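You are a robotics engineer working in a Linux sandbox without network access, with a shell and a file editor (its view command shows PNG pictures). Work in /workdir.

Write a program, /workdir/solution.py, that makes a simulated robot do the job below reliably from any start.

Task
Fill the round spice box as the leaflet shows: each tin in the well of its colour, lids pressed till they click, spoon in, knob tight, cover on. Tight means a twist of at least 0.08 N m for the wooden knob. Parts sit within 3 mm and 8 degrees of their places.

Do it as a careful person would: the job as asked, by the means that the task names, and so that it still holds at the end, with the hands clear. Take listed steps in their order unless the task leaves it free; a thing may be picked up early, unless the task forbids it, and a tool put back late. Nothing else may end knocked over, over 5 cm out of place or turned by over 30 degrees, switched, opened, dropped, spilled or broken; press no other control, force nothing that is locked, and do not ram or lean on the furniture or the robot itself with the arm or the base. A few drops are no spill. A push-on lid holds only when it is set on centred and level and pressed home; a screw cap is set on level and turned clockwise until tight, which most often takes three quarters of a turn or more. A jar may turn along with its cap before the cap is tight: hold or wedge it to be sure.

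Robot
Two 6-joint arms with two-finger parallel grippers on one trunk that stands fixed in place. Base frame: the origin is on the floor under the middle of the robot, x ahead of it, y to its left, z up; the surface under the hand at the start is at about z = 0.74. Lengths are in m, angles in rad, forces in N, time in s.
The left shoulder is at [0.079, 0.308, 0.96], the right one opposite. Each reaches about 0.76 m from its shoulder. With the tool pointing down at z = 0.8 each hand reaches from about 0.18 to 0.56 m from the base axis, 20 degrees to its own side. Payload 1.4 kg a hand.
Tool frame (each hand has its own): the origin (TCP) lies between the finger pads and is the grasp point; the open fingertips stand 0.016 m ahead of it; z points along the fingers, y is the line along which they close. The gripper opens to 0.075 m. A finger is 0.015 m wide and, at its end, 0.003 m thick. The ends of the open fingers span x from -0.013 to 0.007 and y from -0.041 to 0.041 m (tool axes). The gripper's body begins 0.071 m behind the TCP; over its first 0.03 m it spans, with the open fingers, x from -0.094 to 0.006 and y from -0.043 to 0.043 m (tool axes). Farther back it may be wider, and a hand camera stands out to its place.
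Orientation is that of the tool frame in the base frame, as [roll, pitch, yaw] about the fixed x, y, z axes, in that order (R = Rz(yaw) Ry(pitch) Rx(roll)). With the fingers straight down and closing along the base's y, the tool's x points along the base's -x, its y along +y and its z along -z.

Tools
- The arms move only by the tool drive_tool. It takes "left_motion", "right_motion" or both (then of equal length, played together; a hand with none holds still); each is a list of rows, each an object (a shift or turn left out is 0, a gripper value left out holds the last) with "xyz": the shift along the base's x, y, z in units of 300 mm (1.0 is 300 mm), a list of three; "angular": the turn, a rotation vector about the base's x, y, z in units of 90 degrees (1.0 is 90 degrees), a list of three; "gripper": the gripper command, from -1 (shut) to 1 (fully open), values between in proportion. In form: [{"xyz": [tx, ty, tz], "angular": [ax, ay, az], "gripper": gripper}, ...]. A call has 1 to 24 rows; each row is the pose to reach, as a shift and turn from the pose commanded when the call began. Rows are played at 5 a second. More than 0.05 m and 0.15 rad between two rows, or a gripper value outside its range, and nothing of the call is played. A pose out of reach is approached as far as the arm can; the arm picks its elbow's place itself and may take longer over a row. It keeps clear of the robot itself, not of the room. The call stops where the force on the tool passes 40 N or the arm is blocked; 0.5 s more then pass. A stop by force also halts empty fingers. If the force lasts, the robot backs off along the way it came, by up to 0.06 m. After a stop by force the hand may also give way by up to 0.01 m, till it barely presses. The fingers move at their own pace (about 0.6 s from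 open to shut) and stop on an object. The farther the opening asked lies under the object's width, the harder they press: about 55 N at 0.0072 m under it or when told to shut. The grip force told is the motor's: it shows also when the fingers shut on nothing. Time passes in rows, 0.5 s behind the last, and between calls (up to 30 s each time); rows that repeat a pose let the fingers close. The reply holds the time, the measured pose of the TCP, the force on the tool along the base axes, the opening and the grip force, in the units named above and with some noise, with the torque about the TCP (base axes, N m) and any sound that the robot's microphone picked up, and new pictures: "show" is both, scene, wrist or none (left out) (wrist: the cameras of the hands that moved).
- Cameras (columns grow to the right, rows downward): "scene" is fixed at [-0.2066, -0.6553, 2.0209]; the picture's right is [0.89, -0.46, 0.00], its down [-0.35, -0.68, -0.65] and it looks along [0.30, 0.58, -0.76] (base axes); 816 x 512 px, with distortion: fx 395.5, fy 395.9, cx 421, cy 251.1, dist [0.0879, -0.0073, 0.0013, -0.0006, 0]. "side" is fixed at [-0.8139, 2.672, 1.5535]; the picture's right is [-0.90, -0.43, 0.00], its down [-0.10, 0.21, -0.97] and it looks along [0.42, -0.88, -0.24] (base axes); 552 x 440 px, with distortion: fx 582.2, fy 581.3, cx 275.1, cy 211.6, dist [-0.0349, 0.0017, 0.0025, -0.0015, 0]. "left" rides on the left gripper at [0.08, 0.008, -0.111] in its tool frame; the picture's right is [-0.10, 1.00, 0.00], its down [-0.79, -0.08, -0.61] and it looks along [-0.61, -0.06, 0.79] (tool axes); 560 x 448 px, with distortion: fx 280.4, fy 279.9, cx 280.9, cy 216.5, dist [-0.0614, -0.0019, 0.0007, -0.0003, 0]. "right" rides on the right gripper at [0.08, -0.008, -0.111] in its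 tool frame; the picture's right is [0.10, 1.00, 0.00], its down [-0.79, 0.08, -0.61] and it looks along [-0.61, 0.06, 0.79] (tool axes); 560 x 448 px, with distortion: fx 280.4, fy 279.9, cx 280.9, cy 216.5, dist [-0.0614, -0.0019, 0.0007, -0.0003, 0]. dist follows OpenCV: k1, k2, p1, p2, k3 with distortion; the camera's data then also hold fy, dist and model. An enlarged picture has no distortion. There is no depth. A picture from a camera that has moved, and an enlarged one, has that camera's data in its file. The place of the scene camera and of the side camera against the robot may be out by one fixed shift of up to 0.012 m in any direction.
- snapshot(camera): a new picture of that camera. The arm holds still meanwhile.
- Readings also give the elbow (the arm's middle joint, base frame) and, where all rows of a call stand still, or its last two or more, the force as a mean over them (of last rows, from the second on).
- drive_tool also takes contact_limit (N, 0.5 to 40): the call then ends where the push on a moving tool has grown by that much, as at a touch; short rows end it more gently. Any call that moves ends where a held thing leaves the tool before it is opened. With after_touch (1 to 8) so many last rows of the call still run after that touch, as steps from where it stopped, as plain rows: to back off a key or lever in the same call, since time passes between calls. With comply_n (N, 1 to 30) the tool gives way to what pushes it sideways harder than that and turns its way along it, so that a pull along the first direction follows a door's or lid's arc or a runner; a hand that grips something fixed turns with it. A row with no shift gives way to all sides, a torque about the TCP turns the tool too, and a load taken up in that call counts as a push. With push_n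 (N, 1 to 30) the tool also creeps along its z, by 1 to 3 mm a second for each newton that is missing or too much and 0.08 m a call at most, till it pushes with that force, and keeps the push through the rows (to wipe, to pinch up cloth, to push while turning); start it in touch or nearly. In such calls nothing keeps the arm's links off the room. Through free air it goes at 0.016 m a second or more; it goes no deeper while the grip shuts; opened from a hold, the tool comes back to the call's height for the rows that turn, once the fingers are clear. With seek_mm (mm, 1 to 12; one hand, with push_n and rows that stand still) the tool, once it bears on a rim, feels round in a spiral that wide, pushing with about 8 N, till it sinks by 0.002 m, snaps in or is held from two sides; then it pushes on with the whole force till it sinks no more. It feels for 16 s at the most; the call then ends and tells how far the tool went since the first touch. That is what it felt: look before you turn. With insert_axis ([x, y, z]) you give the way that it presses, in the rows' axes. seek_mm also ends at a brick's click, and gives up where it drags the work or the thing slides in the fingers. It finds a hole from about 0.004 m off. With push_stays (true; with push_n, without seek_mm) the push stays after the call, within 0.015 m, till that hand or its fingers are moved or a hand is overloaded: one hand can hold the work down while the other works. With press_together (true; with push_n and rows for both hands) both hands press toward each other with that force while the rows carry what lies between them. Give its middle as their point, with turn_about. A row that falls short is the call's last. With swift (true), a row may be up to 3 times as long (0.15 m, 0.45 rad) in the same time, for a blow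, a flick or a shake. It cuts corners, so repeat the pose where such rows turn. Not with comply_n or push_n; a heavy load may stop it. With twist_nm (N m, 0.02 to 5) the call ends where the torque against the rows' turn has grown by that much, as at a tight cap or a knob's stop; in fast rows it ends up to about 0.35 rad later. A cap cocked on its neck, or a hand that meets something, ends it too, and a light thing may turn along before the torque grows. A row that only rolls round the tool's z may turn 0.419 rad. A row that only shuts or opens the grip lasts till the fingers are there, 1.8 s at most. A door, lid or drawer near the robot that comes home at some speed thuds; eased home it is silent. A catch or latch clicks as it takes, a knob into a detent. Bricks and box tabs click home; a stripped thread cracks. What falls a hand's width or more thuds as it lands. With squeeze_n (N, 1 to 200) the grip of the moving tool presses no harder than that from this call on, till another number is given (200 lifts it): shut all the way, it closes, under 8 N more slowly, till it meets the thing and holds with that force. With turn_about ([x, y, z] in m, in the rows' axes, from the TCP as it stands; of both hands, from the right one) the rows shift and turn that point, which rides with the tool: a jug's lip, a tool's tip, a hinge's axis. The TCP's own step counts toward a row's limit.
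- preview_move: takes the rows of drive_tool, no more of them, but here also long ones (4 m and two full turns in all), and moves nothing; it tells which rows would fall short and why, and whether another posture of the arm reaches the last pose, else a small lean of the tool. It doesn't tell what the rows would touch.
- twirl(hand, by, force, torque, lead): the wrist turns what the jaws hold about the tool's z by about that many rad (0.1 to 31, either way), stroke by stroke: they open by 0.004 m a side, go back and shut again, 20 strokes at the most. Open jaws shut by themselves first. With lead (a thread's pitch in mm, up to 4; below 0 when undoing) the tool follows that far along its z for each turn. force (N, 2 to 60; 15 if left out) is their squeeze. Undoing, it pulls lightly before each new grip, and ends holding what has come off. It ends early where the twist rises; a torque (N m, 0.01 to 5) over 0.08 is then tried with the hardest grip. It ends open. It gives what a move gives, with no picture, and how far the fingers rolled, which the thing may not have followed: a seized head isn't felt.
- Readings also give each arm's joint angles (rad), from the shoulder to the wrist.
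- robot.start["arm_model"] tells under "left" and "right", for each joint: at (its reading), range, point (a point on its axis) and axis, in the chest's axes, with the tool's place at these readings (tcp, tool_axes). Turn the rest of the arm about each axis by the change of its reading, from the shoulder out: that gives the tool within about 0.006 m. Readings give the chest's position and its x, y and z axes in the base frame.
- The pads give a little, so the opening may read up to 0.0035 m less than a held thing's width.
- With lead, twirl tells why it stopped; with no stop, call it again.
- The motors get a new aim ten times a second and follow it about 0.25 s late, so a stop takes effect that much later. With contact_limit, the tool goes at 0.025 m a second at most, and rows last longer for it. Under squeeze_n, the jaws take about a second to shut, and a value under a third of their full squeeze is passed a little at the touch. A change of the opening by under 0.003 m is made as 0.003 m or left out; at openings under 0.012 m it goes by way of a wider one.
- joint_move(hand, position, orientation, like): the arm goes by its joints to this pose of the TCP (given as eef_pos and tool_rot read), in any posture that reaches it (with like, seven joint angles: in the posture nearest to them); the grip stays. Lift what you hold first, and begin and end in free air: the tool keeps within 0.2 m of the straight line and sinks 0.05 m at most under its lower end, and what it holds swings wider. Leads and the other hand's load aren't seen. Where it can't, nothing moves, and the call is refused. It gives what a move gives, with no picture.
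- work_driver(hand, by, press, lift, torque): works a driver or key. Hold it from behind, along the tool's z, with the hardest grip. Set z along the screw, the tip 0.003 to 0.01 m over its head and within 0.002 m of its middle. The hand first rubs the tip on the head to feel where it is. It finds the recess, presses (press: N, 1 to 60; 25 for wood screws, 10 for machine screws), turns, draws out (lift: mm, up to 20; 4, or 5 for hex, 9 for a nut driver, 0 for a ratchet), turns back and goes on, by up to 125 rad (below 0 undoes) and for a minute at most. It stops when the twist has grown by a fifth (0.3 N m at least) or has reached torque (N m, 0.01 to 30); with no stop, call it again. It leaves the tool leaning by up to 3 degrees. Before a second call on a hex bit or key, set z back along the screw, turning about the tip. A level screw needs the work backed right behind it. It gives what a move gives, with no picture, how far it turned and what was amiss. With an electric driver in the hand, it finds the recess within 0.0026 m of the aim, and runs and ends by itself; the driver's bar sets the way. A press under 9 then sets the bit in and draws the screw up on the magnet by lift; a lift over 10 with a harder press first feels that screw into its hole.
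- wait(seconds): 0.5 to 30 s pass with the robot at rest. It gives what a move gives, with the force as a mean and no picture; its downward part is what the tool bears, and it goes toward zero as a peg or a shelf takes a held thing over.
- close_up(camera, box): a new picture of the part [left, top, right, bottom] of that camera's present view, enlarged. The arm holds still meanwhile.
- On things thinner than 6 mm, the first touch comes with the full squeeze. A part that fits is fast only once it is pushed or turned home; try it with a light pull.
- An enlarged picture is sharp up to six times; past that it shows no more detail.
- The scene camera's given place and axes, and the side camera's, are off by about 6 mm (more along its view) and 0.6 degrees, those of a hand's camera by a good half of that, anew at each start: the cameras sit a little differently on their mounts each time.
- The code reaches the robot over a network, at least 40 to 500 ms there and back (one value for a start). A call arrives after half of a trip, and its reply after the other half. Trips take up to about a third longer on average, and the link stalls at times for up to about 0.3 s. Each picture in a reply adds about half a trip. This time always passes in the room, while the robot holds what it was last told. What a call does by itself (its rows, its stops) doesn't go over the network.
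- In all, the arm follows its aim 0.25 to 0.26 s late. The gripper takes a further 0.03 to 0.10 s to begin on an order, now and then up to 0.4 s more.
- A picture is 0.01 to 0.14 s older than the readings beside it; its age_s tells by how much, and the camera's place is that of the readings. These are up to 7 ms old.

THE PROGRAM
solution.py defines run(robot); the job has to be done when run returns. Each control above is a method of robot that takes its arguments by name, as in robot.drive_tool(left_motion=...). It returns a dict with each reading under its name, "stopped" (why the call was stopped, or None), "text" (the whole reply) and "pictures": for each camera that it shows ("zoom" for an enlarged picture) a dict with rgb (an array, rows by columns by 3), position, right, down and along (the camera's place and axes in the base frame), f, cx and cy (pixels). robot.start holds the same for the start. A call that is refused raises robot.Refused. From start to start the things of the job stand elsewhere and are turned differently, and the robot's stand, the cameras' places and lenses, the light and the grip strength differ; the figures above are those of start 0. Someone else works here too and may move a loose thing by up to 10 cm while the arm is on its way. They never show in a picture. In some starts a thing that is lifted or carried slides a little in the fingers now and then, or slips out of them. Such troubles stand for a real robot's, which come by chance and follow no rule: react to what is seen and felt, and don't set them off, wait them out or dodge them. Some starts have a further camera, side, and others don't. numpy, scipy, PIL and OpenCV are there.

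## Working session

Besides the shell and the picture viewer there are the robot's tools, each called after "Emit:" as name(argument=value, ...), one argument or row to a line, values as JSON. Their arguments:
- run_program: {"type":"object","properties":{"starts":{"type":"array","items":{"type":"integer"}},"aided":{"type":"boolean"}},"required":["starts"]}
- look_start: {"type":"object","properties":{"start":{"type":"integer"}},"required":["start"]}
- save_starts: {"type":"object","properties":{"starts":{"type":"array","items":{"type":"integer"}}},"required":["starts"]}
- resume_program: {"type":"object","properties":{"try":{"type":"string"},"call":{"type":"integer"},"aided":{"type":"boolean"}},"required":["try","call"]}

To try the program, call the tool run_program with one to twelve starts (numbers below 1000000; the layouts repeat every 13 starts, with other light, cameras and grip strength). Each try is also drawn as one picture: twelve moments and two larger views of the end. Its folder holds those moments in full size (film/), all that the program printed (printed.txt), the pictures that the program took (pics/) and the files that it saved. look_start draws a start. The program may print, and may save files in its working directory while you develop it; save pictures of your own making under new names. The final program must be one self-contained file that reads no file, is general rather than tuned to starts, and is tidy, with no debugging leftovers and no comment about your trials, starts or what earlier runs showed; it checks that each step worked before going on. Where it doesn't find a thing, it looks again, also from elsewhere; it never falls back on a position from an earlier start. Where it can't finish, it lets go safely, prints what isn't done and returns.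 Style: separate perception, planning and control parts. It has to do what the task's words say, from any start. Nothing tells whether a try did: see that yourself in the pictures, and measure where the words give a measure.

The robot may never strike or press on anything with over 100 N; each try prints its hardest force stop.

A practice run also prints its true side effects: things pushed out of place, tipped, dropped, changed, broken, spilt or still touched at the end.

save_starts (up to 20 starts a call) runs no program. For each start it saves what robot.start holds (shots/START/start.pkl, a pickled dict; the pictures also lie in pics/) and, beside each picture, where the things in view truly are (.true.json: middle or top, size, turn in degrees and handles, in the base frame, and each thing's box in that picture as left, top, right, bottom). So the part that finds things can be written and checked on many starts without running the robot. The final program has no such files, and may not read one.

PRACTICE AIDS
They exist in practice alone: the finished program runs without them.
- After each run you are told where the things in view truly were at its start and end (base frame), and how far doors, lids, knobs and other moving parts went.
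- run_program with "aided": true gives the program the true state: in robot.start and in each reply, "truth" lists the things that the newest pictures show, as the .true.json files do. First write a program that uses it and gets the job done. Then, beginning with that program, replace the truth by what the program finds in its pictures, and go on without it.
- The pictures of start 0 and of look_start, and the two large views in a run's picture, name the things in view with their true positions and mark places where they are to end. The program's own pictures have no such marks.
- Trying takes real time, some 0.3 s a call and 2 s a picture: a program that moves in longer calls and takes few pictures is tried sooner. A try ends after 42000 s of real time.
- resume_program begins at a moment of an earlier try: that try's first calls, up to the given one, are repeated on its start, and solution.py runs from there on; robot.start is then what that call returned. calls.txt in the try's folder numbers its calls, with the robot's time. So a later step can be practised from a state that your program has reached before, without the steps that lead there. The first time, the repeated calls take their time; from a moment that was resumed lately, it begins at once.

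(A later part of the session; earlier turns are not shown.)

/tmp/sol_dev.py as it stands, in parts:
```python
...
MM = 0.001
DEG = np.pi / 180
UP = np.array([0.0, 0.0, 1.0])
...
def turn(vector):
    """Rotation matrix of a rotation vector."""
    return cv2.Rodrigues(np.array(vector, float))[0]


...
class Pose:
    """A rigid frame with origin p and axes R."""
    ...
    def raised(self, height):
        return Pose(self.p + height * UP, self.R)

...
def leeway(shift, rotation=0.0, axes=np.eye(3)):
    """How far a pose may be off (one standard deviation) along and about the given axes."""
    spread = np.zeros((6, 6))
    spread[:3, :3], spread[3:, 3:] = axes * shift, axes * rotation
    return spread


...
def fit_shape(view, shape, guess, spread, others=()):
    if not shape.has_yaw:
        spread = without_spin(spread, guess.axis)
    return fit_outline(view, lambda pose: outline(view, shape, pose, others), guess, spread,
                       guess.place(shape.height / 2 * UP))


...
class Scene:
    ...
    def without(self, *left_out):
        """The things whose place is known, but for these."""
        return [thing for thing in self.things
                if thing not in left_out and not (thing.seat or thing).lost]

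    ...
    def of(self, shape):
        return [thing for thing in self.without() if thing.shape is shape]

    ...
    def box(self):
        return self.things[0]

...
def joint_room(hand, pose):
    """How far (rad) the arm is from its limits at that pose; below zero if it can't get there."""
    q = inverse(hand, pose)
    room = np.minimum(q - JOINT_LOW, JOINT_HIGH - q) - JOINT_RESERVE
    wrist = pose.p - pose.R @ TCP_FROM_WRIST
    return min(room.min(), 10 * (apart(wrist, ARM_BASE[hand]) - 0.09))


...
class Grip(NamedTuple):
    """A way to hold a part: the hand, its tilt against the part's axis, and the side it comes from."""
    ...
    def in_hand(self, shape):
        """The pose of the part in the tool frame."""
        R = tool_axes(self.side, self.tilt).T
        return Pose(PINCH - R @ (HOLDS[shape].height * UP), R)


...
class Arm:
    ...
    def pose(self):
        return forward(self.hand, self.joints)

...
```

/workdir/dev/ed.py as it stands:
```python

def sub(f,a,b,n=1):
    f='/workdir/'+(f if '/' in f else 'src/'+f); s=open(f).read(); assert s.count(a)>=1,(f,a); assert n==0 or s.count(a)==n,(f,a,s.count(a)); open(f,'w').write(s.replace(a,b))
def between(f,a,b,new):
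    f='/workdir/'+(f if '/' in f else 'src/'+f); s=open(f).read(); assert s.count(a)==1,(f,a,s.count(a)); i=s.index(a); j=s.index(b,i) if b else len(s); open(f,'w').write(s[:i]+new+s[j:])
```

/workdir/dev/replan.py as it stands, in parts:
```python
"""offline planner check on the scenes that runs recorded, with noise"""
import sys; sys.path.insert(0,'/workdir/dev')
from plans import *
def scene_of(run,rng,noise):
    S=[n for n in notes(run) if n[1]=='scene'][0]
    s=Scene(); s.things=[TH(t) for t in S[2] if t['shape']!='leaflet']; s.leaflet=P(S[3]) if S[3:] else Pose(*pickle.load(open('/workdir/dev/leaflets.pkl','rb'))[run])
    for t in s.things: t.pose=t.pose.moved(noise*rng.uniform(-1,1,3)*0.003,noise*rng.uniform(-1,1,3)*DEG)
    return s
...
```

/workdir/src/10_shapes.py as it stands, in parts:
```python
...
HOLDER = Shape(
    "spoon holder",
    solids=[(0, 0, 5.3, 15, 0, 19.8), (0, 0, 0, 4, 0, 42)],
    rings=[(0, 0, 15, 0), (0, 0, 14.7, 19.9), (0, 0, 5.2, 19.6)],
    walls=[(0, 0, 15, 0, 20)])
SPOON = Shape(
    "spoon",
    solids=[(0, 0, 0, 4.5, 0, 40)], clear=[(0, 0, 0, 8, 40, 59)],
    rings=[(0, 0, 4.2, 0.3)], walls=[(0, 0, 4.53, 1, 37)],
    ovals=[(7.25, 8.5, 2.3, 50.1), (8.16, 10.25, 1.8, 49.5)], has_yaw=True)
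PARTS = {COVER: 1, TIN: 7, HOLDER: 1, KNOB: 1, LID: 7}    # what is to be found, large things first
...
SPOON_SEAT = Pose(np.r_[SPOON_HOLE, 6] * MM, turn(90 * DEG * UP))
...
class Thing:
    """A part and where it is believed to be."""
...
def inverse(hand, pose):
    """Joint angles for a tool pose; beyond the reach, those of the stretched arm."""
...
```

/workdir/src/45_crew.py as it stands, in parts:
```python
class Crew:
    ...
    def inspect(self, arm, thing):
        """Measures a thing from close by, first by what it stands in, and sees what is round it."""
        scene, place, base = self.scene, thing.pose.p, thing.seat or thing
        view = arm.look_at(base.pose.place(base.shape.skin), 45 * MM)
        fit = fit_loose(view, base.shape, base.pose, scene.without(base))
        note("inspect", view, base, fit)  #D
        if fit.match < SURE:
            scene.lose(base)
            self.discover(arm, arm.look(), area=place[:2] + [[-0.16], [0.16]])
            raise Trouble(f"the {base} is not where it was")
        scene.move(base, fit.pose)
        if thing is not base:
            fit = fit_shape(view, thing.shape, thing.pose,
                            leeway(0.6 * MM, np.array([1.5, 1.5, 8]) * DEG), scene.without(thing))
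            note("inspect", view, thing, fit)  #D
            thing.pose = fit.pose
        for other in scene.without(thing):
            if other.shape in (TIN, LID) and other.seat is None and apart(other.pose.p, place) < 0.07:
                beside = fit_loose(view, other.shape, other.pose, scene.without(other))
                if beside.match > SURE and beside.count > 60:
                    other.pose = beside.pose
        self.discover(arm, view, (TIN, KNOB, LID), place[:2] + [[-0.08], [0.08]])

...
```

View /workdir/v/a.png

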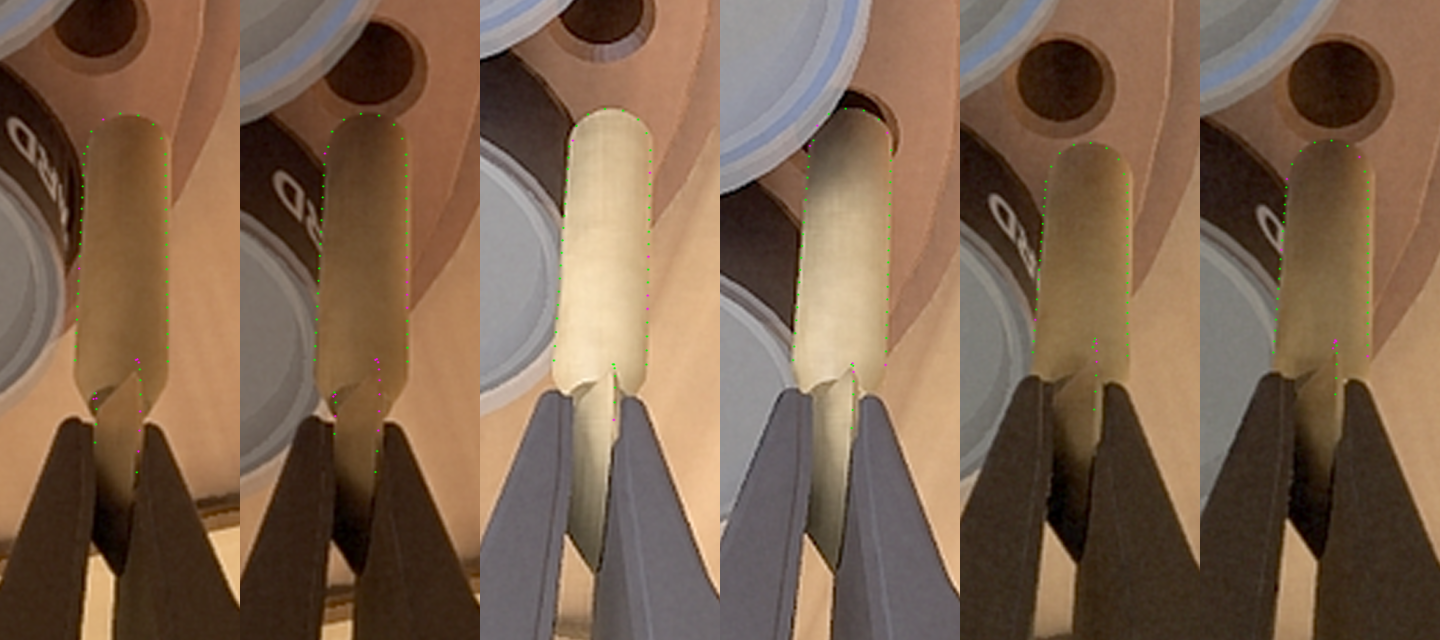

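```bash
cd /workdir && cat > /tmp/e.py <<'E'
import sys; sys.path.insert(0,'/workdir/dev')
from ed import *
sub('10_shapes.py','ovals=[(7.25, 8.5, 2.3, 50.1), (8.16, 10.25, 1.8, 49.5)]','ovals=[(8.1, 10.2, 1.1, 49), (5, 6.5, -2.5, 49)]')
E
python /tmp/e.py; cat > /tmp/o.py <<'E'
import sys; sys.path.insert(0,'/workdir/dev')
from replan import *
np.set_printoptions(precision=0)
s=scene_of('028_start106',np.random.default_rng(0),0)
sp=Thing(SPOON,Pose(s.of(HOLDER)[0].pose.p,SPOON_SEAT.R),seat=s.of(HOLDER)[0]); print(sp.pose.p*1000, s.box.pose.p*1000,s.box.pose.yaw/DEG)
for side in (0,np.pi):
  for tilt in (-20,-10,0,8,15,22,28,34,40,46):
    g=Grip('right',tilt*DEG,side); ih=g.in_hand(SPOON)
    print(side>0,tilt,np.array([min(joint_room('right',t),joint_room('right',t.raised(.048))+3*DEG)/DEG for y in range(-50,51,10) for t in [sp.pose@Pose(R=turn(y*DEG*UP))@ih.inverse()]]),'seat %.0f'%(joint_room('right',s.box.pose@SPOON_SEAT@ih.inverse())/DEG))
E
python /tmp/o.py
```

```text
[ 548. -479.  744.] [534. -89. 740.] -22.03791093227389
False -20 [-17. -17. -17. -17.   9.  13.   1. -10. -21. -33. -45.] seat -17
False -10 [-17. -17. -17. -14.   7.  10.  -1. -12. -23. -34. -45.] seat -17
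False 0 [-17. -17. -17. -14.   1.   7.  -4. -14. -25. -35. -46.] seat 14
False 8 [-14. -14. -14. -14. -14.  -8.  -6. -17. -27. -37. -48.] seat 28
False 15 [  5.   0.  -9. -14. -14. -14. -17. -19. -29. -39. -49.] seat 38
False 22 [ 20.  12.   1. -14. -17. -17. -17. -22. -32. -41. -50.] seat 49
False 28 [ 28.  19.   5. -14. -17. -17. -21. -25. -34. -43. -52.] seat 57
False 34 [ 34.  23.   8. -14. -17. -20. -24. -28. -37. -45. -53.] seat 58
False 40 [ 40.  26.   8. -17. -18. -24. -28. -32. -40. -47. -55.] seat 52
False 46 [ 40.  29.   8. -17. -21. -28. -33. -37. -43. -50. -56.] seat 46
True -20 [  2.  13.   9. -17. -17. -17. -17. -17. -17. -18. -19.] seat -23
True -10 [ -0.  10.   7. -14. -17. -17. -17. -17. -17. -17. -17.] seat -25
True 0 [ -3.   7.   1. -14. -17. -17. -17. -17. -17. -17. -17.] seat -27
True 8 [ -6.  -8. -14. -14. -14. -14. -14. -14. -14. -17. -17.] seat -29
True 15 [-17. -14. -14. -14.  -8.   1.   6.   9.  12.  14.  15.] seat -32
True 22 [-17. -17. -17. -14.   2.  12.  20.  25.  29.  32.  34.] seat -34
True 28 [-20. -17. -17. -14.   6.  19.  28.  35.  40.  44.  47.] seat -37
True 34 [-24. -20. -17. -14.   8.  23.  34.  43.  49.  54.  57.] seat -40
True 40 [-28. -23. -18. -17.   9.  26.  40.  50.  55.  61.  61.] seat -42
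True 46 [-33. -27. -21. -17.   8.  29.  41.  45.  51.  57.  54.] seat -45
```

```bash
cd /workdir && cat > /tmp/e.py <<'E'
import sys; sys.path.insert(0,'/workdir/dev')
from ed import *
sub('45_crew.py','''            fit = fit_shape(view, thing.shape, thing.pose,
                            leeway(0.6 * MM, np.array([1.5, 1.5, 8]) * DEG), scene.without(thing))
''','''            fit = fit_shape(view, thing.shape, Pose(thing.pose.p, turn(thing.pose.yaw * UP)),
                            leeway(0.8 * MM, np.array([0.4, 0.4, 8]) * DEG), scene.without(thing))
''')
E
python /tmp/e.py; (time python dev/replan.py 3 028_start104 028_start105 028_start106 028_start107 028_start109 028_start110 > /tmp/r1.txt 2>&1 &  python dev/replan.py 3 027_start112 028_start113 027_start114 028_start115 028_start125 025_start20 > /tmp/r2.txt 2>&1; wait); cat /tmp/r1.txt /tmp/r2.txt
```

```text
028_start104 []
028_start104 []
028_start104 []
028_start105 []
028_start105 []
028_start105 []
028_start106 []
028_start106 []
028_start106 []
028_start107 []
028_start107 []
028_start107 []
028_start109 []
028_start109 []
028_start109 []
028_start110 []
028_start110 []
028_start110 []
027_start112 ['!drag [  8.  88.  40. -11.  13. -84.]']
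027_start112 ['!drag [  8.  87.  40. -10.  13. -84.]']
027_start112 ['!drag [  8.  88.  38. -10.  13. -84.]']
028_start113 []
028_start113 []
028_start113 []
027_start114 []
027_start114 []
027_start114 []
028_start115 []
028_start115 []
028_start115 []
028_start125 ['!drag [  8.  87.  41. -11.  13. -84.]']
028_start125 ['!drag [  8.  88.  39. -10.  13. -84.]']
028_start125 ['!drag [  8.  87.  40. -11.  13. -84.]']
025_start20 []
025_start20 []
025_start20 []
real	1m35.008s
user	1m34.649s
sys	0m0.032s
```

Emit:
run_program(
  starts=[130,131,132,134,137,138,139,142],
)

```text
start 130: the program ran to its end; ended at 1090 s after 556 calls; force stops 0; side effects: none; picture: runs/029_start130/film.png
truly, at the start (base frame, m): round spice box middle [0.454, -0.008, 0.755], turned -90.0 degrees; turmeric tin middle [0.458, 0.417, 0.765], turned -90.0 degrees; chili tin middle [0.293, 0.616, 0.761], turned -34.0 degrees; salt tin middle [0.438, 0.545, 0.761], turned 90.0 degrees; mint tin middle [0.264, -0.065, 0.761], turned -48.0 degrees; cumin tin middle [0.636, 0.578, 0.761], turned 43.0 degrees; mustard tin middle [0.458, 0.335, 0.765], turned -90.0 degrees; coriander tin middle [0.63, 0.299, 0.761], turned 61.0 degrees; spice spoon middle [0.439, -0.38, 0.777], turned -90.0 degrees; glazed box cover middle [0.479, -0.245, 0.779], turned -90.0 degrees; clear lid middle [0.557, 0.422, 0.755], turned -6.0 degrees; clear lid middle [0.381, 0.143, 0.751], turned 83.0 degrees; clear lid middle [0.381, 0.252, 0.755], turned 54.0 degrees; clear lid middle [0.539, 0.273, 0.755], turned 6.0 degrees; clear lid middle [0.286, 0.241, 0.755], turned -2.0 degrees; clear lid middle [0.37, -0.533, 0.751], turned 69.0 degrees
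truly, at the end (base frame, m): round spice box middle [0.454, -0.008, 0.755], turned -90.0 degrees; turmeric tin middle [0.454, -0.008, 0.767], turned -152.0 degrees; chili tin middle [0.454, -0.066, 0.767], turned 176.0 degrees; salt tin middle [0.505, -0.038, 0.767], turned 4.0 degrees; mint tin middle [0.504, 0.021, 0.767], turned -81.0 degrees; cumin tin middle [0.454, 0.05, 0.767], turned -29.0 degrees; mustard tin middle [0.404, 0.021, 0.767], turned -92.0 degrees; coriander tin middle [0.403, -0.037, 0.767], turned 30.0 degrees; spice spoon middle [0.378, -0.008, 0.775], turned -91.0 degrees; glazed box cover middle [0.453, -0.008, 0.793], turned 167.0 degrees; clear lid middle [0.404, 0.021, 0.794], turned -56.0 degrees; clear lid middle [0.454, -0.008, 0.794], turned 75.0 degrees; clear lid middle [0.504, 0.021, 0.794], turned 34.0 degrees; clear lid middle [0.505, -0.038, 0.794], turned -33.0 degrees; clear lid middle [0.454, 0.05, 0.794], turned 6.0 degrees; clear lid middle [0.403, -0.037, 0.794], turned 149.0 degrees
Trouble: the left arm stopped: stopped in row 7 (left hand): the held thing left the tool; the commanded pose is now the measured one.
The spice box is filled and covered.
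calls 556 real s 1237 cpu 131

start 131: the program ran to its end; ended at 784 s after 386 calls; force stops 0; side effects: none; picture: runs/029_start131/film.png
truly, at the start (base frame, m): round spice box middle [0.391, -0.058, 0.755], turned -95.0 degrees; turmeric tin middle [0.408, 0.367, 0.765], turned -90.0 degrees; chili tin middle [0.564, 0.211, 0.761], turned 37.0 degrees; salt tin middle [0.31, 0.52, 0.761], turned -6.0 degrees; mint tin middle [0.565, 0.317, 0.761], turned 80.0 degrees; cumin tin middle [0.486, 0.285, 0.765], turned -90.0 degrees; mustard tin middle [0.408, 0.285, 0.765], turned -90.0 degrees; coriander tin middle [0.336, 0.19, 0.765], turned -101.0 degrees; spice spoon middle [0.389, -0.43, 0.777], turned -90.0 degrees; glazed box cover middle [0.429, -0.295, 0.779], turned -90.0 degrees; clear lid middle [0.327, 0.378, 0.755], turned -173.0 degrees; clear lid middle [0.181, 0.298, 0.753], turned 114.0 degrees; clear lid middle [0.238, 0.085, 0.751], turned 5.0 degrees; clear lid middle [0.558, 0.482, 0.751], turned 74.0 degrees; clear lid middle [0.24, 0.182, 0.755], turned 155.0 degrees; clear lid middle [0.26, -0.366, 0.759], turned 12.0 degrees
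truly, at the end (base frame, m): round spice box middle [0.391, -0.058, 0.755], turned -95.0 degrees; turmeric tin middle [0.391, -0.059, 0.767], turned -101.0 degrees; chili tin middle [0.385, -0.116, 0.767], turned -58.0 degrees; salt tin middle [0.438, -0.092, 0.767], turned -103.0 degrees; mint tin middle [0.443, -0.034, 0.767], turned 63.0 degrees; cumin tin middle [0.395, 0.0, 0.767], turned -147.0 degrees; mustard tin middle [0.343, -0.025, 0.767], turned -96.0 degrees; coriander tin middle [0.339, -0.082, 0.767], turned 125.0 degrees; spice spoon middle [0.389, -0.43, 0.777], turned -90.0 degrees; glazed box cover middle [0.429, -0.295, 0.779], turned -90.0 degrees; clear lid middle [0.395, 0.0, 0.794], turned 121.0 degrees; clear lid middle [0.391, -0.059, 0.794], turned 38.0 degrees; clear lid middle [0.343, -0.025, 0.794], turned 5.0 degrees; clear lid middle [0.443, -0.034, 0.794], turned 108.0 degrees; clear lid middle [0.438, -0.092, 0.794], turned 59.0 degrees; clear lid middle [0.385, -0.116, 0.794], turned -108.0 degrees
Trouble: the turmeric is not where it was.
Trouble: no room for the left hand with the lid.
Trouble: the lid or its seat is out of reach.
Trouble: the lid or its seat is out of reach.
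Trouble: the lid or its seat is out of reach.
Trouble: the lid or its seat is out of reach.
Trouble: the lid or its seat is out of reach.
Trouble: the lid or its seat is out of reach.
Trouble: the lid or its seat is out of reach.
Trouble: the lid or its seat is out of reach.
Trouble: the lid or its seat is out of reach.
Not done: the lid of well 5, the spoon, the knob, the cover.
calls 386 real s 901 cpu 125

start 132: the program ran to its end; ended at 813 s after 465 calls; force stops 0; side effects: none; picture: runs/029_start132/film.png
truly, at the start (base frame, m): round spice box middle [0.531, -0.094, 0.755], turned -113.0 degrees; turmeric tin middle [0.558, 0.317, 0.765], turned -90.0 degrees; chili tin middle [0.473, 0.249, 0.765], turned 98.0 degrees; salt tin middle [0.601, 0.397, 0.761], turned -24.0 degrees; mint tin middle [0.558, 0.153, 0.765], turned -90.0 degrees; cumin tin middle [0.434, 0.463, 0.761], turned 145.0 degrees; mustard tin middle [0.558, 0.235, 0.765], turned -90.0 degrees; coriander tin middle [0.638, 0.177, 0.765], turned 22.0 degrees; glazed box cover middle [0.579, -0.345, 0.779], turned -90.0 degrees; clear lid middle [0.387, 0.335, 0.755], turned -67.0 degrees; clear lid middle [0.352, -0.124, 0.751], turned -84.0 degrees; clear lid middle [0.351, -0.015, 0.751], turned 26.0 degrees; clear lid middle [0.331, 0.199, 0.753], turned -167.0 degrees; clear lid middle [0.482, 0.158, 0.755], turned 109.0 degrees; clear lid middle [0.364, -0.337, 0.759], turned 130.0 degrees; clear lid middle [0.376, -0.518, 0.757], turned -113.0 degrees
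truly, at the end (base frame, m): round spice box middle [0.53, -0.093, 0.755], turned -114.0 degrees; turmeric tin middle [0.531, -0.093, 0.767], turned -135.0 degrees; chili tin middle [0.507, -0.146, 0.767], turned 63.0 degrees; salt tin middle [0.565, -0.139, 0.767], turned -19.0 degrees; mint tin middle [0.588, -0.087, 0.767], turned -134.0 degrees; cumin tin middle [0.554, -0.04, 0.767], turned 61.0 degrees; mustard tin middle [0.497, -0.045, 0.767], turned -115.0 degrees; coriander tin middle [0.473, -0.098, 0.767], turned -24.0 degrees; spice spoon middle [0.461, -0.062, 0.775], turned -114.0 degrees; glazed box cover middle [0.579, -0.345, 0.779], turned -90.0 degrees; clear lid middle [0.497, -0.045, 0.794], turned -109.0 degrees; clear lid middle [0.531, -0.093, 0.794], turned -85.0 degrees; clear lid middle [0.588, -0.087, 0.794], turned 11.0 degrees; clear lid middle [0.507, -0.146, 0.794], turned 149.0 degrees; clear lid middle [0.565, -0.139, 0.794], turned 75.0 degrees; clear lid middle [0.554, -0.04, 0.794], turned 165.0 degrees
Trouble: no room for the left hand with the coriander.
Trouble: no room for the left hand with the coriander.
Trouble: the knob or its seat is out of reach.
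Trouble: the knob or its seat is out of reach.
Trouble: the knob or its seat is out of reach.
Trouble: the knob or its seat is out of reach.
Trouble: the knob or its seat is out of reach.
Trouble: the knob or its seat is out of reach.
Trouble: the knob or its seat is out of reach.
Trouble: the knob or its seat is out of reach.
Not done: the knob, the cover.
calls 465 real s 975 cpu 133

start 134: the program ran to its end; ended at 971 s after 506 calls; force stops 0; side effects: none; picture: runs/029_start134/film.png
truly, at the start (base frame, m): round spice box middle [0.435, 0.022, 0.755], turned -87.0 degrees; turmeric tin middle [0.455, 0.409, 0.765], turned -87.0 degrees; chili tin middle [0.447, 0.248, 0.765], turned 167.0 degrees; salt tin middle [0.373, 0.335, 0.765], turned -103.0 degrees; mint tin middle [0.551, 0.265, 0.765], turned -96.0 degrees; cumin tin middle [0.537, 0.331, 0.765], turned -87.0 degrees; mustard tin middle [0.459, 0.327, 0.765], turned -87.0 degrees; coriander tin middle [0.407, 0.56, 0.761], turned 117.0 degrees; spice spoon middle [0.432, -0.364, 0.777], turned -91.0 degrees; glazed box cover middle [0.474, -0.229, 0.779], turned -91.0 degrees; clear lid middle [0.63, 0.46, 0.751], turned 1.0 degrees; clear lid middle [0.271, -0.015, 0.751], turned 24.0 degrees; clear lid middle [0.543, 0.4, 0.755], turned -73.0 degrees; clear lid middle [0.232, 0.323, 0.753], turned 29.0 degrees; clear lid middle [0.281, 0.094, 0.751], turned 75.0 degrees; clear lid middle [0.265, -0.16, 0.759], turned 179.0 degrees
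truly, at the end (base frame, m): round spice box middle [0.435, 0.022, 0.755], turned -87.0 degrees; turmeric tin middle [0.436, 0.023, 0.767], turned -137.0 degrees; chili tin middle [0.439, -0.035, 0.767], turned 65.0 degrees; salt tin middle [0.487, -0.003, 0.767], turned -153.0 degrees; mint tin middle [0.484, 0.054, 0.767], turned -97.0 degrees; cumin tin middle [0.432, 0.08, 0.767], turned -146.0 degrees; mustard tin middle [0.384, 0.049, 0.767], turned -86.0 degrees; coriander tin middle [0.387, -0.009, 0.767], turned -62.0 degrees; spice spoon middle [0.36, 0.018, 0.775], turned -88.0 degrees; glazed box cover middle [0.435, 0.023, 0.793], turned 173.0 degrees; clear lid middle [0.384, 0.049, 0.794], turned -49.0 degrees; clear lid middle [0.436, 0.023, 0.794], turned 4.0 degrees; clear lid middle [0.439, -0.035, 0.794], turned -122.0 degrees; clear lid middle [0.432, 0.08, 0.794], turned -71.0 degrees; clear lid middle [0.484, 0.054, 0.794], turned 96.0 degrees; clear lid middle [0.487, -0.003, 0.794], turned 139.0 degrees
The spice box is filled and covered.
calls 506 real s 1143 cpu 118

start 137: the program ran to its end; ended at 1168 s after 575 calls; force stops 0; side effects: none; picture: runs/029_start137/film.png
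truly, at the start (base frame, m): round spice box middle [0.519, 0.055, 0.755], turned -81.0 degrees; turmeric tin middle [0.508, 0.417, 0.765], turned -90.0 degrees; chili tin middle [0.486, 0.51, 0.761], turned 102.0 degrees; salt tin middle [0.435, 0.429, 0.765], turned -132.0 degrees; mint tin middle [0.337, 0.118, 0.761], turned -152.0 degrees; cumin tin middle [0.594, 0.319, 0.765], turned -161.0 degrees; mustard tin middle [0.508, 0.335, 0.765], turned -90.0 degrees; coriander tin middle [0.731, 0.327, 0.761], turned 152.0 degrees; spice spoon middle [0.479, -0.368, 0.777], turned -89.0 degrees; glazed box cover middle [0.517, -0.232, 0.779], turned -89.0 degrees; clear lid middle [0.371, 0.529, 0.751], turned -24.0 degrees; clear lid middle [0.43, 0.253, 0.755], turned -90.0 degrees; clear lid middle [0.352, 0.417, 0.755], turned -90.0 degrees; clear lid middle [0.506, 0.232, 0.755], turned -81.0 degrees; clear lid middle [0.358, 0.289, 0.755], turned -176.0 degrees; clear lid middle [0.288, -0.023, 0.751], turned -37.0 degrees
truly, at the end (base frame, m): round spice box middle [0.519, 0.054, 0.755], turned -81.0 degrees; turmeric tin middle [0.519, 0.054, 0.767], turned -131.0 degrees; chili tin middle [0.528, -0.003, 0.767], turned -17.0 degrees; salt tin middle [0.573, 0.034, 0.767], turned 165.0 degrees; mint tin middle [0.564, 0.09, 0.767], turned -122.0 degrees; cumin tin middle [0.51, 0.111, 0.767], turned 146.0 degrees; mustard tin middle [0.465, 0.075, 0.767], turned -83.0 degrees; coriander tin middle [0.474, 0.017, 0.767], turned 4.0 degrees; glazed box cover middle [0.519, 0.054, 0.793], turned 179.0 degrees; clear lid middle [0.465, 0.075, 0.794], turned -97.0 degrees; clear lid middle [0.564, 0.09, 0.794], turned -101.0 degrees; clear lid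 middle [0.528, -0.003, 0.794], turned -140.0 degrees; clear lid middle [0.519, 0.054, 0.794], turned -101.0 degrees; clear lid middle [0.51, 0.111, 0.794], turned 162.0 degrees; clear lid middle [0.573, 0.034, 0.794], turned -8.0 degrees; clear lid middle [0.474, 0.017, 0.794], turned 60.0 degrees
The spice box is filled and covered.
calls 575 real s 1335 cpu 149

start 138: the program ran to its end; ended at 1200 s after 592 calls; force stops 0; side effects: none; picture: runs/029_start138/film.png
truly, at the start (base frame, m): round spice box middle [0.499, 0.009, 0.755], turned -88.0 degrees; turmeric tin middle [0.508, 0.417, 0.765], turned -90.0 degrees; chili tin middle [0.43, 0.417, 0.765], turned -90.0 degrees; salt tin middle [0.625, 0.527, 0.761], turned -13.0 degrees; mint tin middle [0.342, -0.044, 0.761], turned 168.0 degrees; cumin tin middle [0.585, 0.393, 0.765], turned -15.0 degrees; mustard tin middle [0.508, 0.335, 0.765], turned -90.0 degrees; coriander tin middle [0.548, 0.533, 0.761], turned -172.0 degrees; spice spoon middle [0.491, -0.374, 0.777], turned -91.0 degrees; glazed box cover middle [0.532, -0.239, 0.779], turned -91.0 degrees; clear lid middle [0.78, 0.317, 0.751], turned 0.0 degrees; clear lid middle [0.698, 0.299, 0.751], turned 47.0 degrees; clear lid middle [0.359, 0.488, 0.753], turned 155.0 degrees; clear lid middle [0.319, 0.078, 0.751], turned -36.0 degrees; clear lid middle [0.415, 0.26, 0.755], turned -62.0 degrees; clear lid middle [0.489, -0.504, 0.751], turned -117.0 degrees
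truly, at the end (base frame, m): round spice box middle [0.499, 0.01, 0.755], turned -88.0 degrees; turmeric tin middle [0.499, 0.009, 0.767], turned -149.0 degrees; chili tin middle [0.502, -0.049, 0.767], turned 149.0 degrees; salt tin middle [0.551, -0.017, 0.767], turned -79.0 degrees; mint tin middle [0.549, 0.04, 0.767], turned -147.0 degrees; cumin tin middle [0.498, 0.067, 0.767], turned -83.0 degrees; mustard tin middle [0.449, 0.037, 0.767], turned -98.0 degrees; coriander tin middle [0.45, -0.021, 0.767], turned 130.0 degrees; spice spoon middle [0.424, 0.006, 0.775], turned -88.0 degrees; glazed box cover middle [0.5, 0.009, 0.793], turned 177.0 degrees; clear lid middle [0.502, -0.049, 0.794], turned -28.0 degrees; clear lid middle [0.498, 0.067, 0.794], turned 17.0 degrees; clear lid middle [0.449, 0.037, 0.794], turned 76.0 degrees; clear lid middle [0.499, 0.009, 0.794], turned -26.0 degrees; clear lid middle [0.549, 0.04, 0.794], turned -78.0 degrees; clear lid middle [0.45, -0.021, 0.794], turned -65.0 degrees
Trouble: the cover is not where it was.
The spice box is filled and covered.
calls 592 real s 1354 cpu 149

start 139: the program ran to its end; ended at 1234 s after 602 calls; force stops 0; side effects: none; picture: runs/029_start139/film.png
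truly, at the start (base frame, m): round spice box middle [0.482, 0.093, 0.755], turned -93.0 degrees; turmeric tin middle [0.508, 0.467, 0.765], turned -90.0 degrees; chili tin middle [0.654, 0.575, 0.761], turned -132.0 degrees; salt tin middle [0.58, 0.414, 0.765], turned -113.0 degrees; mint tin middle [0.421, 0.471, 0.765], turned -8.0 degrees; cumin tin middle [0.736, 0.34, 0.761], turned -4.0 degrees; mustard tin middle [0.508, 0.385, 0.765], turned -90.0 degrees; coriander tin middle [0.6, 0.284, 0.765], turned 27.0 degrees; spice spoon middle [0.489, -0.33, 0.777], turned -90.0 degrees; glazed box cover middle [0.483, -0.156, 0.779], turned 170.0 degrees; clear lid middle [0.393, 0.315, 0.755], turned -18.0 degrees; clear lid middle [0.509, 0.295, 0.755], turned 116.0 degrees; clear lid middle [0.504, 0.58, 0.751], turned 12.0 degrees; clear lid middle [0.352, 0.385, 0.755], turned -90.0 degrees; clear lid middle [0.33, 0.224, 0.751], turned -76.0 degrees; clear lid middle [0.305, -0.233, 0.759], turned 24.0 degrees
truly, at the end (base frame, m): round spice box middle [0.483, 0.094, 0.755], turned -93.0 degrees; turmeric tin middle [0.483, 0.093, 0.767], turned -134.0 degrees; chili tin middle [0.479, 0.035, 0.767], turned 87.0 degrees; salt tin middle [0.53, 0.062, 0.767], turned -163.0 degrees; mint tin middle [0.535, 0.119, 0.767], turned -51.0 degrees; cumin tin middle [0.486, 0.152, 0.767], turned -24.0 degrees; mustard tin middle [0.435, 0.126, 0.767], turned -123.0 degrees; coriander tin middle [0.431, 0.068, 0.767], turned -3.0 degrees; spice spoon middle [0.408, 0.097, 0.775], turned -95.0 degrees; glazed box cover middle [0.483, 0.093, 0.793], turned 71.0 degrees; clear lid middle [0.486, 0.152, 0.794], turned -39.0 degrees; clear lid middle [0.53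, 0.062, 0.794], turned 92.0 degrees; clear lid middle [0.431, 0.068, 0.794], turned -48.0 degrees; clear lid middle [0.479, 0.035, 0.794], turned -141.0 degrees; clear lid middle [0.535, 0.119, 0.794], turned -86.0 degrees; clear lid middle [0.435, 0.126, 0.794], turned 74.0 degrees
Trouble: no room for the left hand with the cumin.
Trouble: the cumin or its seat is out of reach.
Trouble: the cumin or its seat is out of reach.
Trouble: the cumin or its seat is out of reach.
Trouble: the mustard is not where it was.
The spice box is filled and covered.
calls 602 real s 1377 cpu 140

start 142: the program ran to its end; ended at 1054 s after 518 calls; force stops 0; side effects: none; picture: runs/029_start142/film.png
truly, at the start (base frame, m): round spice box middle [0.415, -0.099, 0.755], turned -84.0 degrees; turmeric tin middle [0.408, 0.317, 0.765], turned -90.0 degrees; chili tin middle [0.33, 0.317, 0.765], turned -90.0 degrees; salt tin middle [0.486, 0.24, 0.765], turned -74.0 degrees; mint tin middle [0.62, 0.424, 0.761], turned -161.0 degrees; cumin tin middle [0.425, 0.438, 0.761], turned 14.0 degrees; mustard tin middle [0.408, 0.235, 0.765], turned -90.0 degrees; coriander tin middle [0.368, 0.158, 0.765], turned 61.0 degrees; spice spoon middle [0.388, -0.461, 0.777], turned -90.0 degrees; glazed box cover middle [0.427, -0.326, 0.779], turned -90.0 degrees; clear lid middle [0.324, 0.478, 0.751], turned -134.0 degrees; clear lid middle [0.309, 0.047, 0.751], turned 0.0 degrees; clear lid middle [0.239, 0.223, 0.755], turned 80.0 degrees; clear lid middle [0.221, 0.031, 0.751], turned -61.0 degrees; clear lid middle [0.323, 0.234, 0.755], turned -171.0 degrees; clear lid middle [0.331, -0.504, 0.756], turned 112.0 degrees
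truly, at the end (base frame, m): round spice box middle [0.415, -0.099, 0.755], turned -84.0 degrees; turmeric tin middle [0.414, -0.1, 0.767], turned -145.0 degrees; chili tin middle [0.42, -0.158, 0.767], turned 116.0 degrees; salt tin middle [0.467, -0.123, 0.767], turned -107.0 degrees; mint tin middle [0.461, -0.066, 0.767], turned -173.0 degrees; cumin tin middle [0.408, -0.042, 0.767], turned -58.0 degrees; mustard tin middle [0.361, -0.076, 0.767], turned -75.0 degrees; coriander tin middle [0.367, -0.134, 0.767], turned 39.0 degrees; spice spoon middle [0.339, -0.108, 0.775], turned -85.0 degrees; glazed box cover middle [0.414, -0.099, 0.793], turned -176.0 degrees; clear lid middle [0.367, -0.134, 0.794], turned 133.0 degrees; clear lid middle [0.414, -0.1, 0.794], turned -26.0 degrees; clear lid middle [0.408, -0.042, 0.794], turned 38.0 degrees; clear lid middle [0.461, -0.066, 0.794], turned -173.0 degrees; clear lid middle [0.467, -0.123, 0.794], turned 147.0 degrees; clear lid middle [0.42, -0.158, 0.794], turned 169.0 degrees
The spice box is filled and covered.
calls 518 real s 1168 cpu 110
```

```bash
cd /workdir && python dev/log.py 029_start131 330 400 plan,inspect,trouble,discover,gripped | cut -c1-220 | head -30; echo; python dev/log.py 029_start132 0 500 scene,trouble | cut -c1-900 | head; python dev/log.py 029_start132 0 500 discover | grep -i knob | cut -c1-220; python dev/log.py 029_start132 0 300 plan,inspect,trouble | grep -i -A0 corian | cut -c1-220;  python dev/log.py 029_start139 0 300 plan,inspect,trouble,gripped | grep -i -A0 cumin | cut -c1-220
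```

```text
334 inspect lid m 0.79 n 283 d [-0.5  1.2  0.4] lean [-0.9  0.5]
337 gripped right w 13.2 pinch at [-0.7 -0.1 16.8] q [-37.  45.  92.  28.   1.   3.]
352 plan lid [553.1 479.8 734.6] left 15 None
357 inspect lid m 0.82 n 276 d [3.2 1.7 3.7] lean [0.5 0.4]
359 gripped left w 13.4 pinch at [ 0.6  1.6 17. ] q [20. 67. 49. 49. -1. -0.]
374 trouble the lid or its seat is out of reach
376 trouble the lid or its seat is out of reach
378 trouble the lid or its seat is out of reach
379 trouble the lid or its seat is out of reach
380 trouble the lid or its seat is out of reach
381 trouble the lid or its seat is out of reach
382 trouble the lid or its seat is out of reach
383 trouble the lid or its seat is out of reach

94 [('box', 534, -89, 740), ('mint', 563, 159, 744), ('coriander', 644, 184, 744), ('mustard', 564, 244, 743), ('lid', 354, -11, 741), ('lid', 356, -120, 740), ('turmeric', 563, 325, 745), ('lid', 485, 163, 745), ('knob', 890, -182, 753), ('lid', 335, 204, 744), ('cover', 581, -344, 745), ('lid', 366, -337, 747), ('spoon holder', 544, -480, 744), ('lid', 379, -514, 747), ('cumin', 426, 468, 735), ('chili', 466, 253, 738), ('lid', 379, 340, 740), ('salt', 596, 405, 736)]
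255 trouble no room for the left hand with the coriander
257 trouble no room for the left hand with the coriander
453 trouble the knob or its seat is out of reach
455 trouble the knob or its seat is out of reach
457 trouble the knob or its seat is out of reach
458 trouble the knob or its seat is out of reach
459 trouble the knob or its seat is out of reach
460 trouble the knob or its seat is out of reach
461 trouble the knob or its seat is out of reach
45 discover knob 0.63 [ 903.8 -213.   754.4] knob
46 discover knob 0.55 [ 852.4 -110.8  754.4] None
47 discover knob 0.55 [ 846.3 -240.1  754.4] None
48 discover knob 0.46 [ 894.3 -178.2  754.4] knob
49 discover knob 0.43 [ 436.3 -203.2  754.4] None
50 discover knob 0.40 [ 838.7 -178.4  754.4] None
59 discover knob 0.42 [ 347.6 -140.   743. ] lid
84 discover knob 0.46 [ 588.2 -597.3  743. ] None
248 plan coriander [643.6 184.  743.6] left 34 None
251 inspect coriander m 0.79 n 200 d [-5.3  1.6 -2.4] lean [0.3 0.1]
255 trouble no room for the left hand with the coriander
257 trouble no room for the left hand with the coriander
264 plan coriander [642.6 186.2 741.5] left 34 None
266 inspect coriander m 0.84 n 195 d [-0.9 -1.7 -0.4] lean [0.4 0.1]
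149 plan cumin [730.1 362.1 736.8] left 55 [555.  223.5 743. ]
152 inspect cumin m 0.94 n 212 d [ 0.2 -2.2  4.1] lean [0.6 0.4]
153 trouble no room for the left hand with the cumin
155 trouble the cumin or its seat is out of reach
157 trouble the cumin or its seat is out of reach
159 trouble the cumin or its seat is out of reach
--
249 plan cumin [730.3 360.  740.9] left 59 [555.2 224.  743. ]
252 inspect cumin m 0.93 n 218 d [-0.2  1.   0.1] lean [0.7 0.6]
--
265 plan cumin [561.9 222.7 740.5] left 8 None
267 inspect cumin m 0.92 n 188 d [-0.6  0.1 -0.7] lean [0.5 0.1]
```

```bash
cd /workdir && cat dev/pics.py; python dev/pics.py 3 029_start132:45:discover 029_start132:48:discover 029_start132:49:discover; python dev/log.py 029_start131 0 330 plan,inspect,trouble | grep -B3 -A3 trouble | cut -c1-200;  python dev/log.py 029_start132 248 268 | grep -v follow | cut -c1-200
```

```text
import sys; sys.path.insert(0,'/workdir/dev')
from vis import *
def draw(run,call,tag,k=1.0,which=-1,dotted=True):
    n=[n for n in notes(run) if n[0]==call and n[1]==tag][which]; v=view(run,n[2]); im=bgr(v,0.7,k)
    if tag=='discover':
        if n[6]: dots(im,v,*outline(v,SH[n[6]['shape']],P(n[6]),(),8/k),k)
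        return label(im,f'{call} {n[3]} {n[4]:.2f}')
    if tag=='look': return label(im,f'{call}')
    if tag=='knob': return label(im,f'{call}')
    sh=SH[n[3]['shape']]
    if dotted: dots(im,v,*outline(v,sh,P(n[4]),[TH(t) for t in n[5]+n[6]] if tag=='base' else (),10/k),k)
    return label(im,f"{run[4:]} {call} {tag} m{n[4]['match']:.2f} n{n[4]['count']}")
if __name__=='__main__':
    ims=[]
    for a in sys.argv[2:]:
        r,c,t,*w=a.split(':'); ims.append(draw(r,int(c),t,which=int(w[0]) if w else -1))
    mont(ims,int(sys.argv[1]),'v/a.png')
89 plan turmeric [402.9 365.4 739. ] left 15 None
94 inspect turmeric m 0.38 n 181 d [  4.7 -29.3  20.1] lean [-0.9  1.1]
96 trouble the turmeric is not where it was
98 plan turmeric [462.8 337.3 740.8] left 8 None
100 inspect turmeric m 0.77 n 186 d [-0.7 -0.7  0.5] lean [0.5 0.3]
117 plan mint [564.6 310.9 735.4] left 15 None
--
286 inspect lid m 0.75 n 287 d [ 0.  -0.5  0.2] lean [-0.5  0.7]
302 plan lid [182.5 298.6 744.8] left -30 None
307 inspect lid m 0.74 n 208 d [-7.4 -1.9 -0.7] lean [-0.  -5.3]
307 trouble no room for the left hand with the lid
309 trouble the lid or its seat is out of reach
311 plan lid [327.5 379.5 746. ] left 15 None
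313 inspect lid m 0.82 n 280 d [-4.2 -1.  -3.8] lean [0.3 0.7]
329 plan lid [ 410.9 -564.9  740.6] right 15 None
248 base box m 0.79 n 994 d [-0.  -0.5  1.3] lean [-0.4 -0.2]
248 base box m 0.80 n 991 d [0.  0.  0.1] lean [-0.4 -0.2]
248 seated mustard m 0.90 n 158 d [ 0.5 -0.1 -0.2] lean [-0.2  0.1]
248 checkpoint 
248 plan coriander [643.6 184.  743.6] left 34 None
251 inspect coriander m 0.79 n 200 d [-5.3  1.6 -2.4] lean [0.3 0.1]
252 correct left [ 2.3 -2.7  2.7 -0.3 -0.7 -0.1]
253 jog [ 0.   -0.19  0.   -0.51  0.66  0.  ] -> [ 0.13 -0.11  0.34 -1.11  0.94 -0.02]
253 correct left [-0.4 -0.6  1.7  0.7  0.   0.3]
254 gripped left w 49.1 pinch at [ 0.5  0.4 32.2] q [-11.  61.  63.  23.  -0.  -1.]
255 trouble no room for the left hand with the coriander
257 trouble no room for the left hand with the coriander
264 plan coriander [642.6 186.2 741.5] left 34 None
266 inspect coriander m 0.84 n 195 d [-0.9 -1.7 -0.4] lean [0.4 0.1]
267 correct left [-1.  -2.3 -0.8  0.1 -0.2 -0. ]
268 jog [0.   0.   0.   0.17 0.76 0.13] -> [ 0.03 -0.05  0.19 -0.15  0.59  0.03]
268 correct left [-0.5 -0.9 -0.4  0.6 -0.3  0.3]
```

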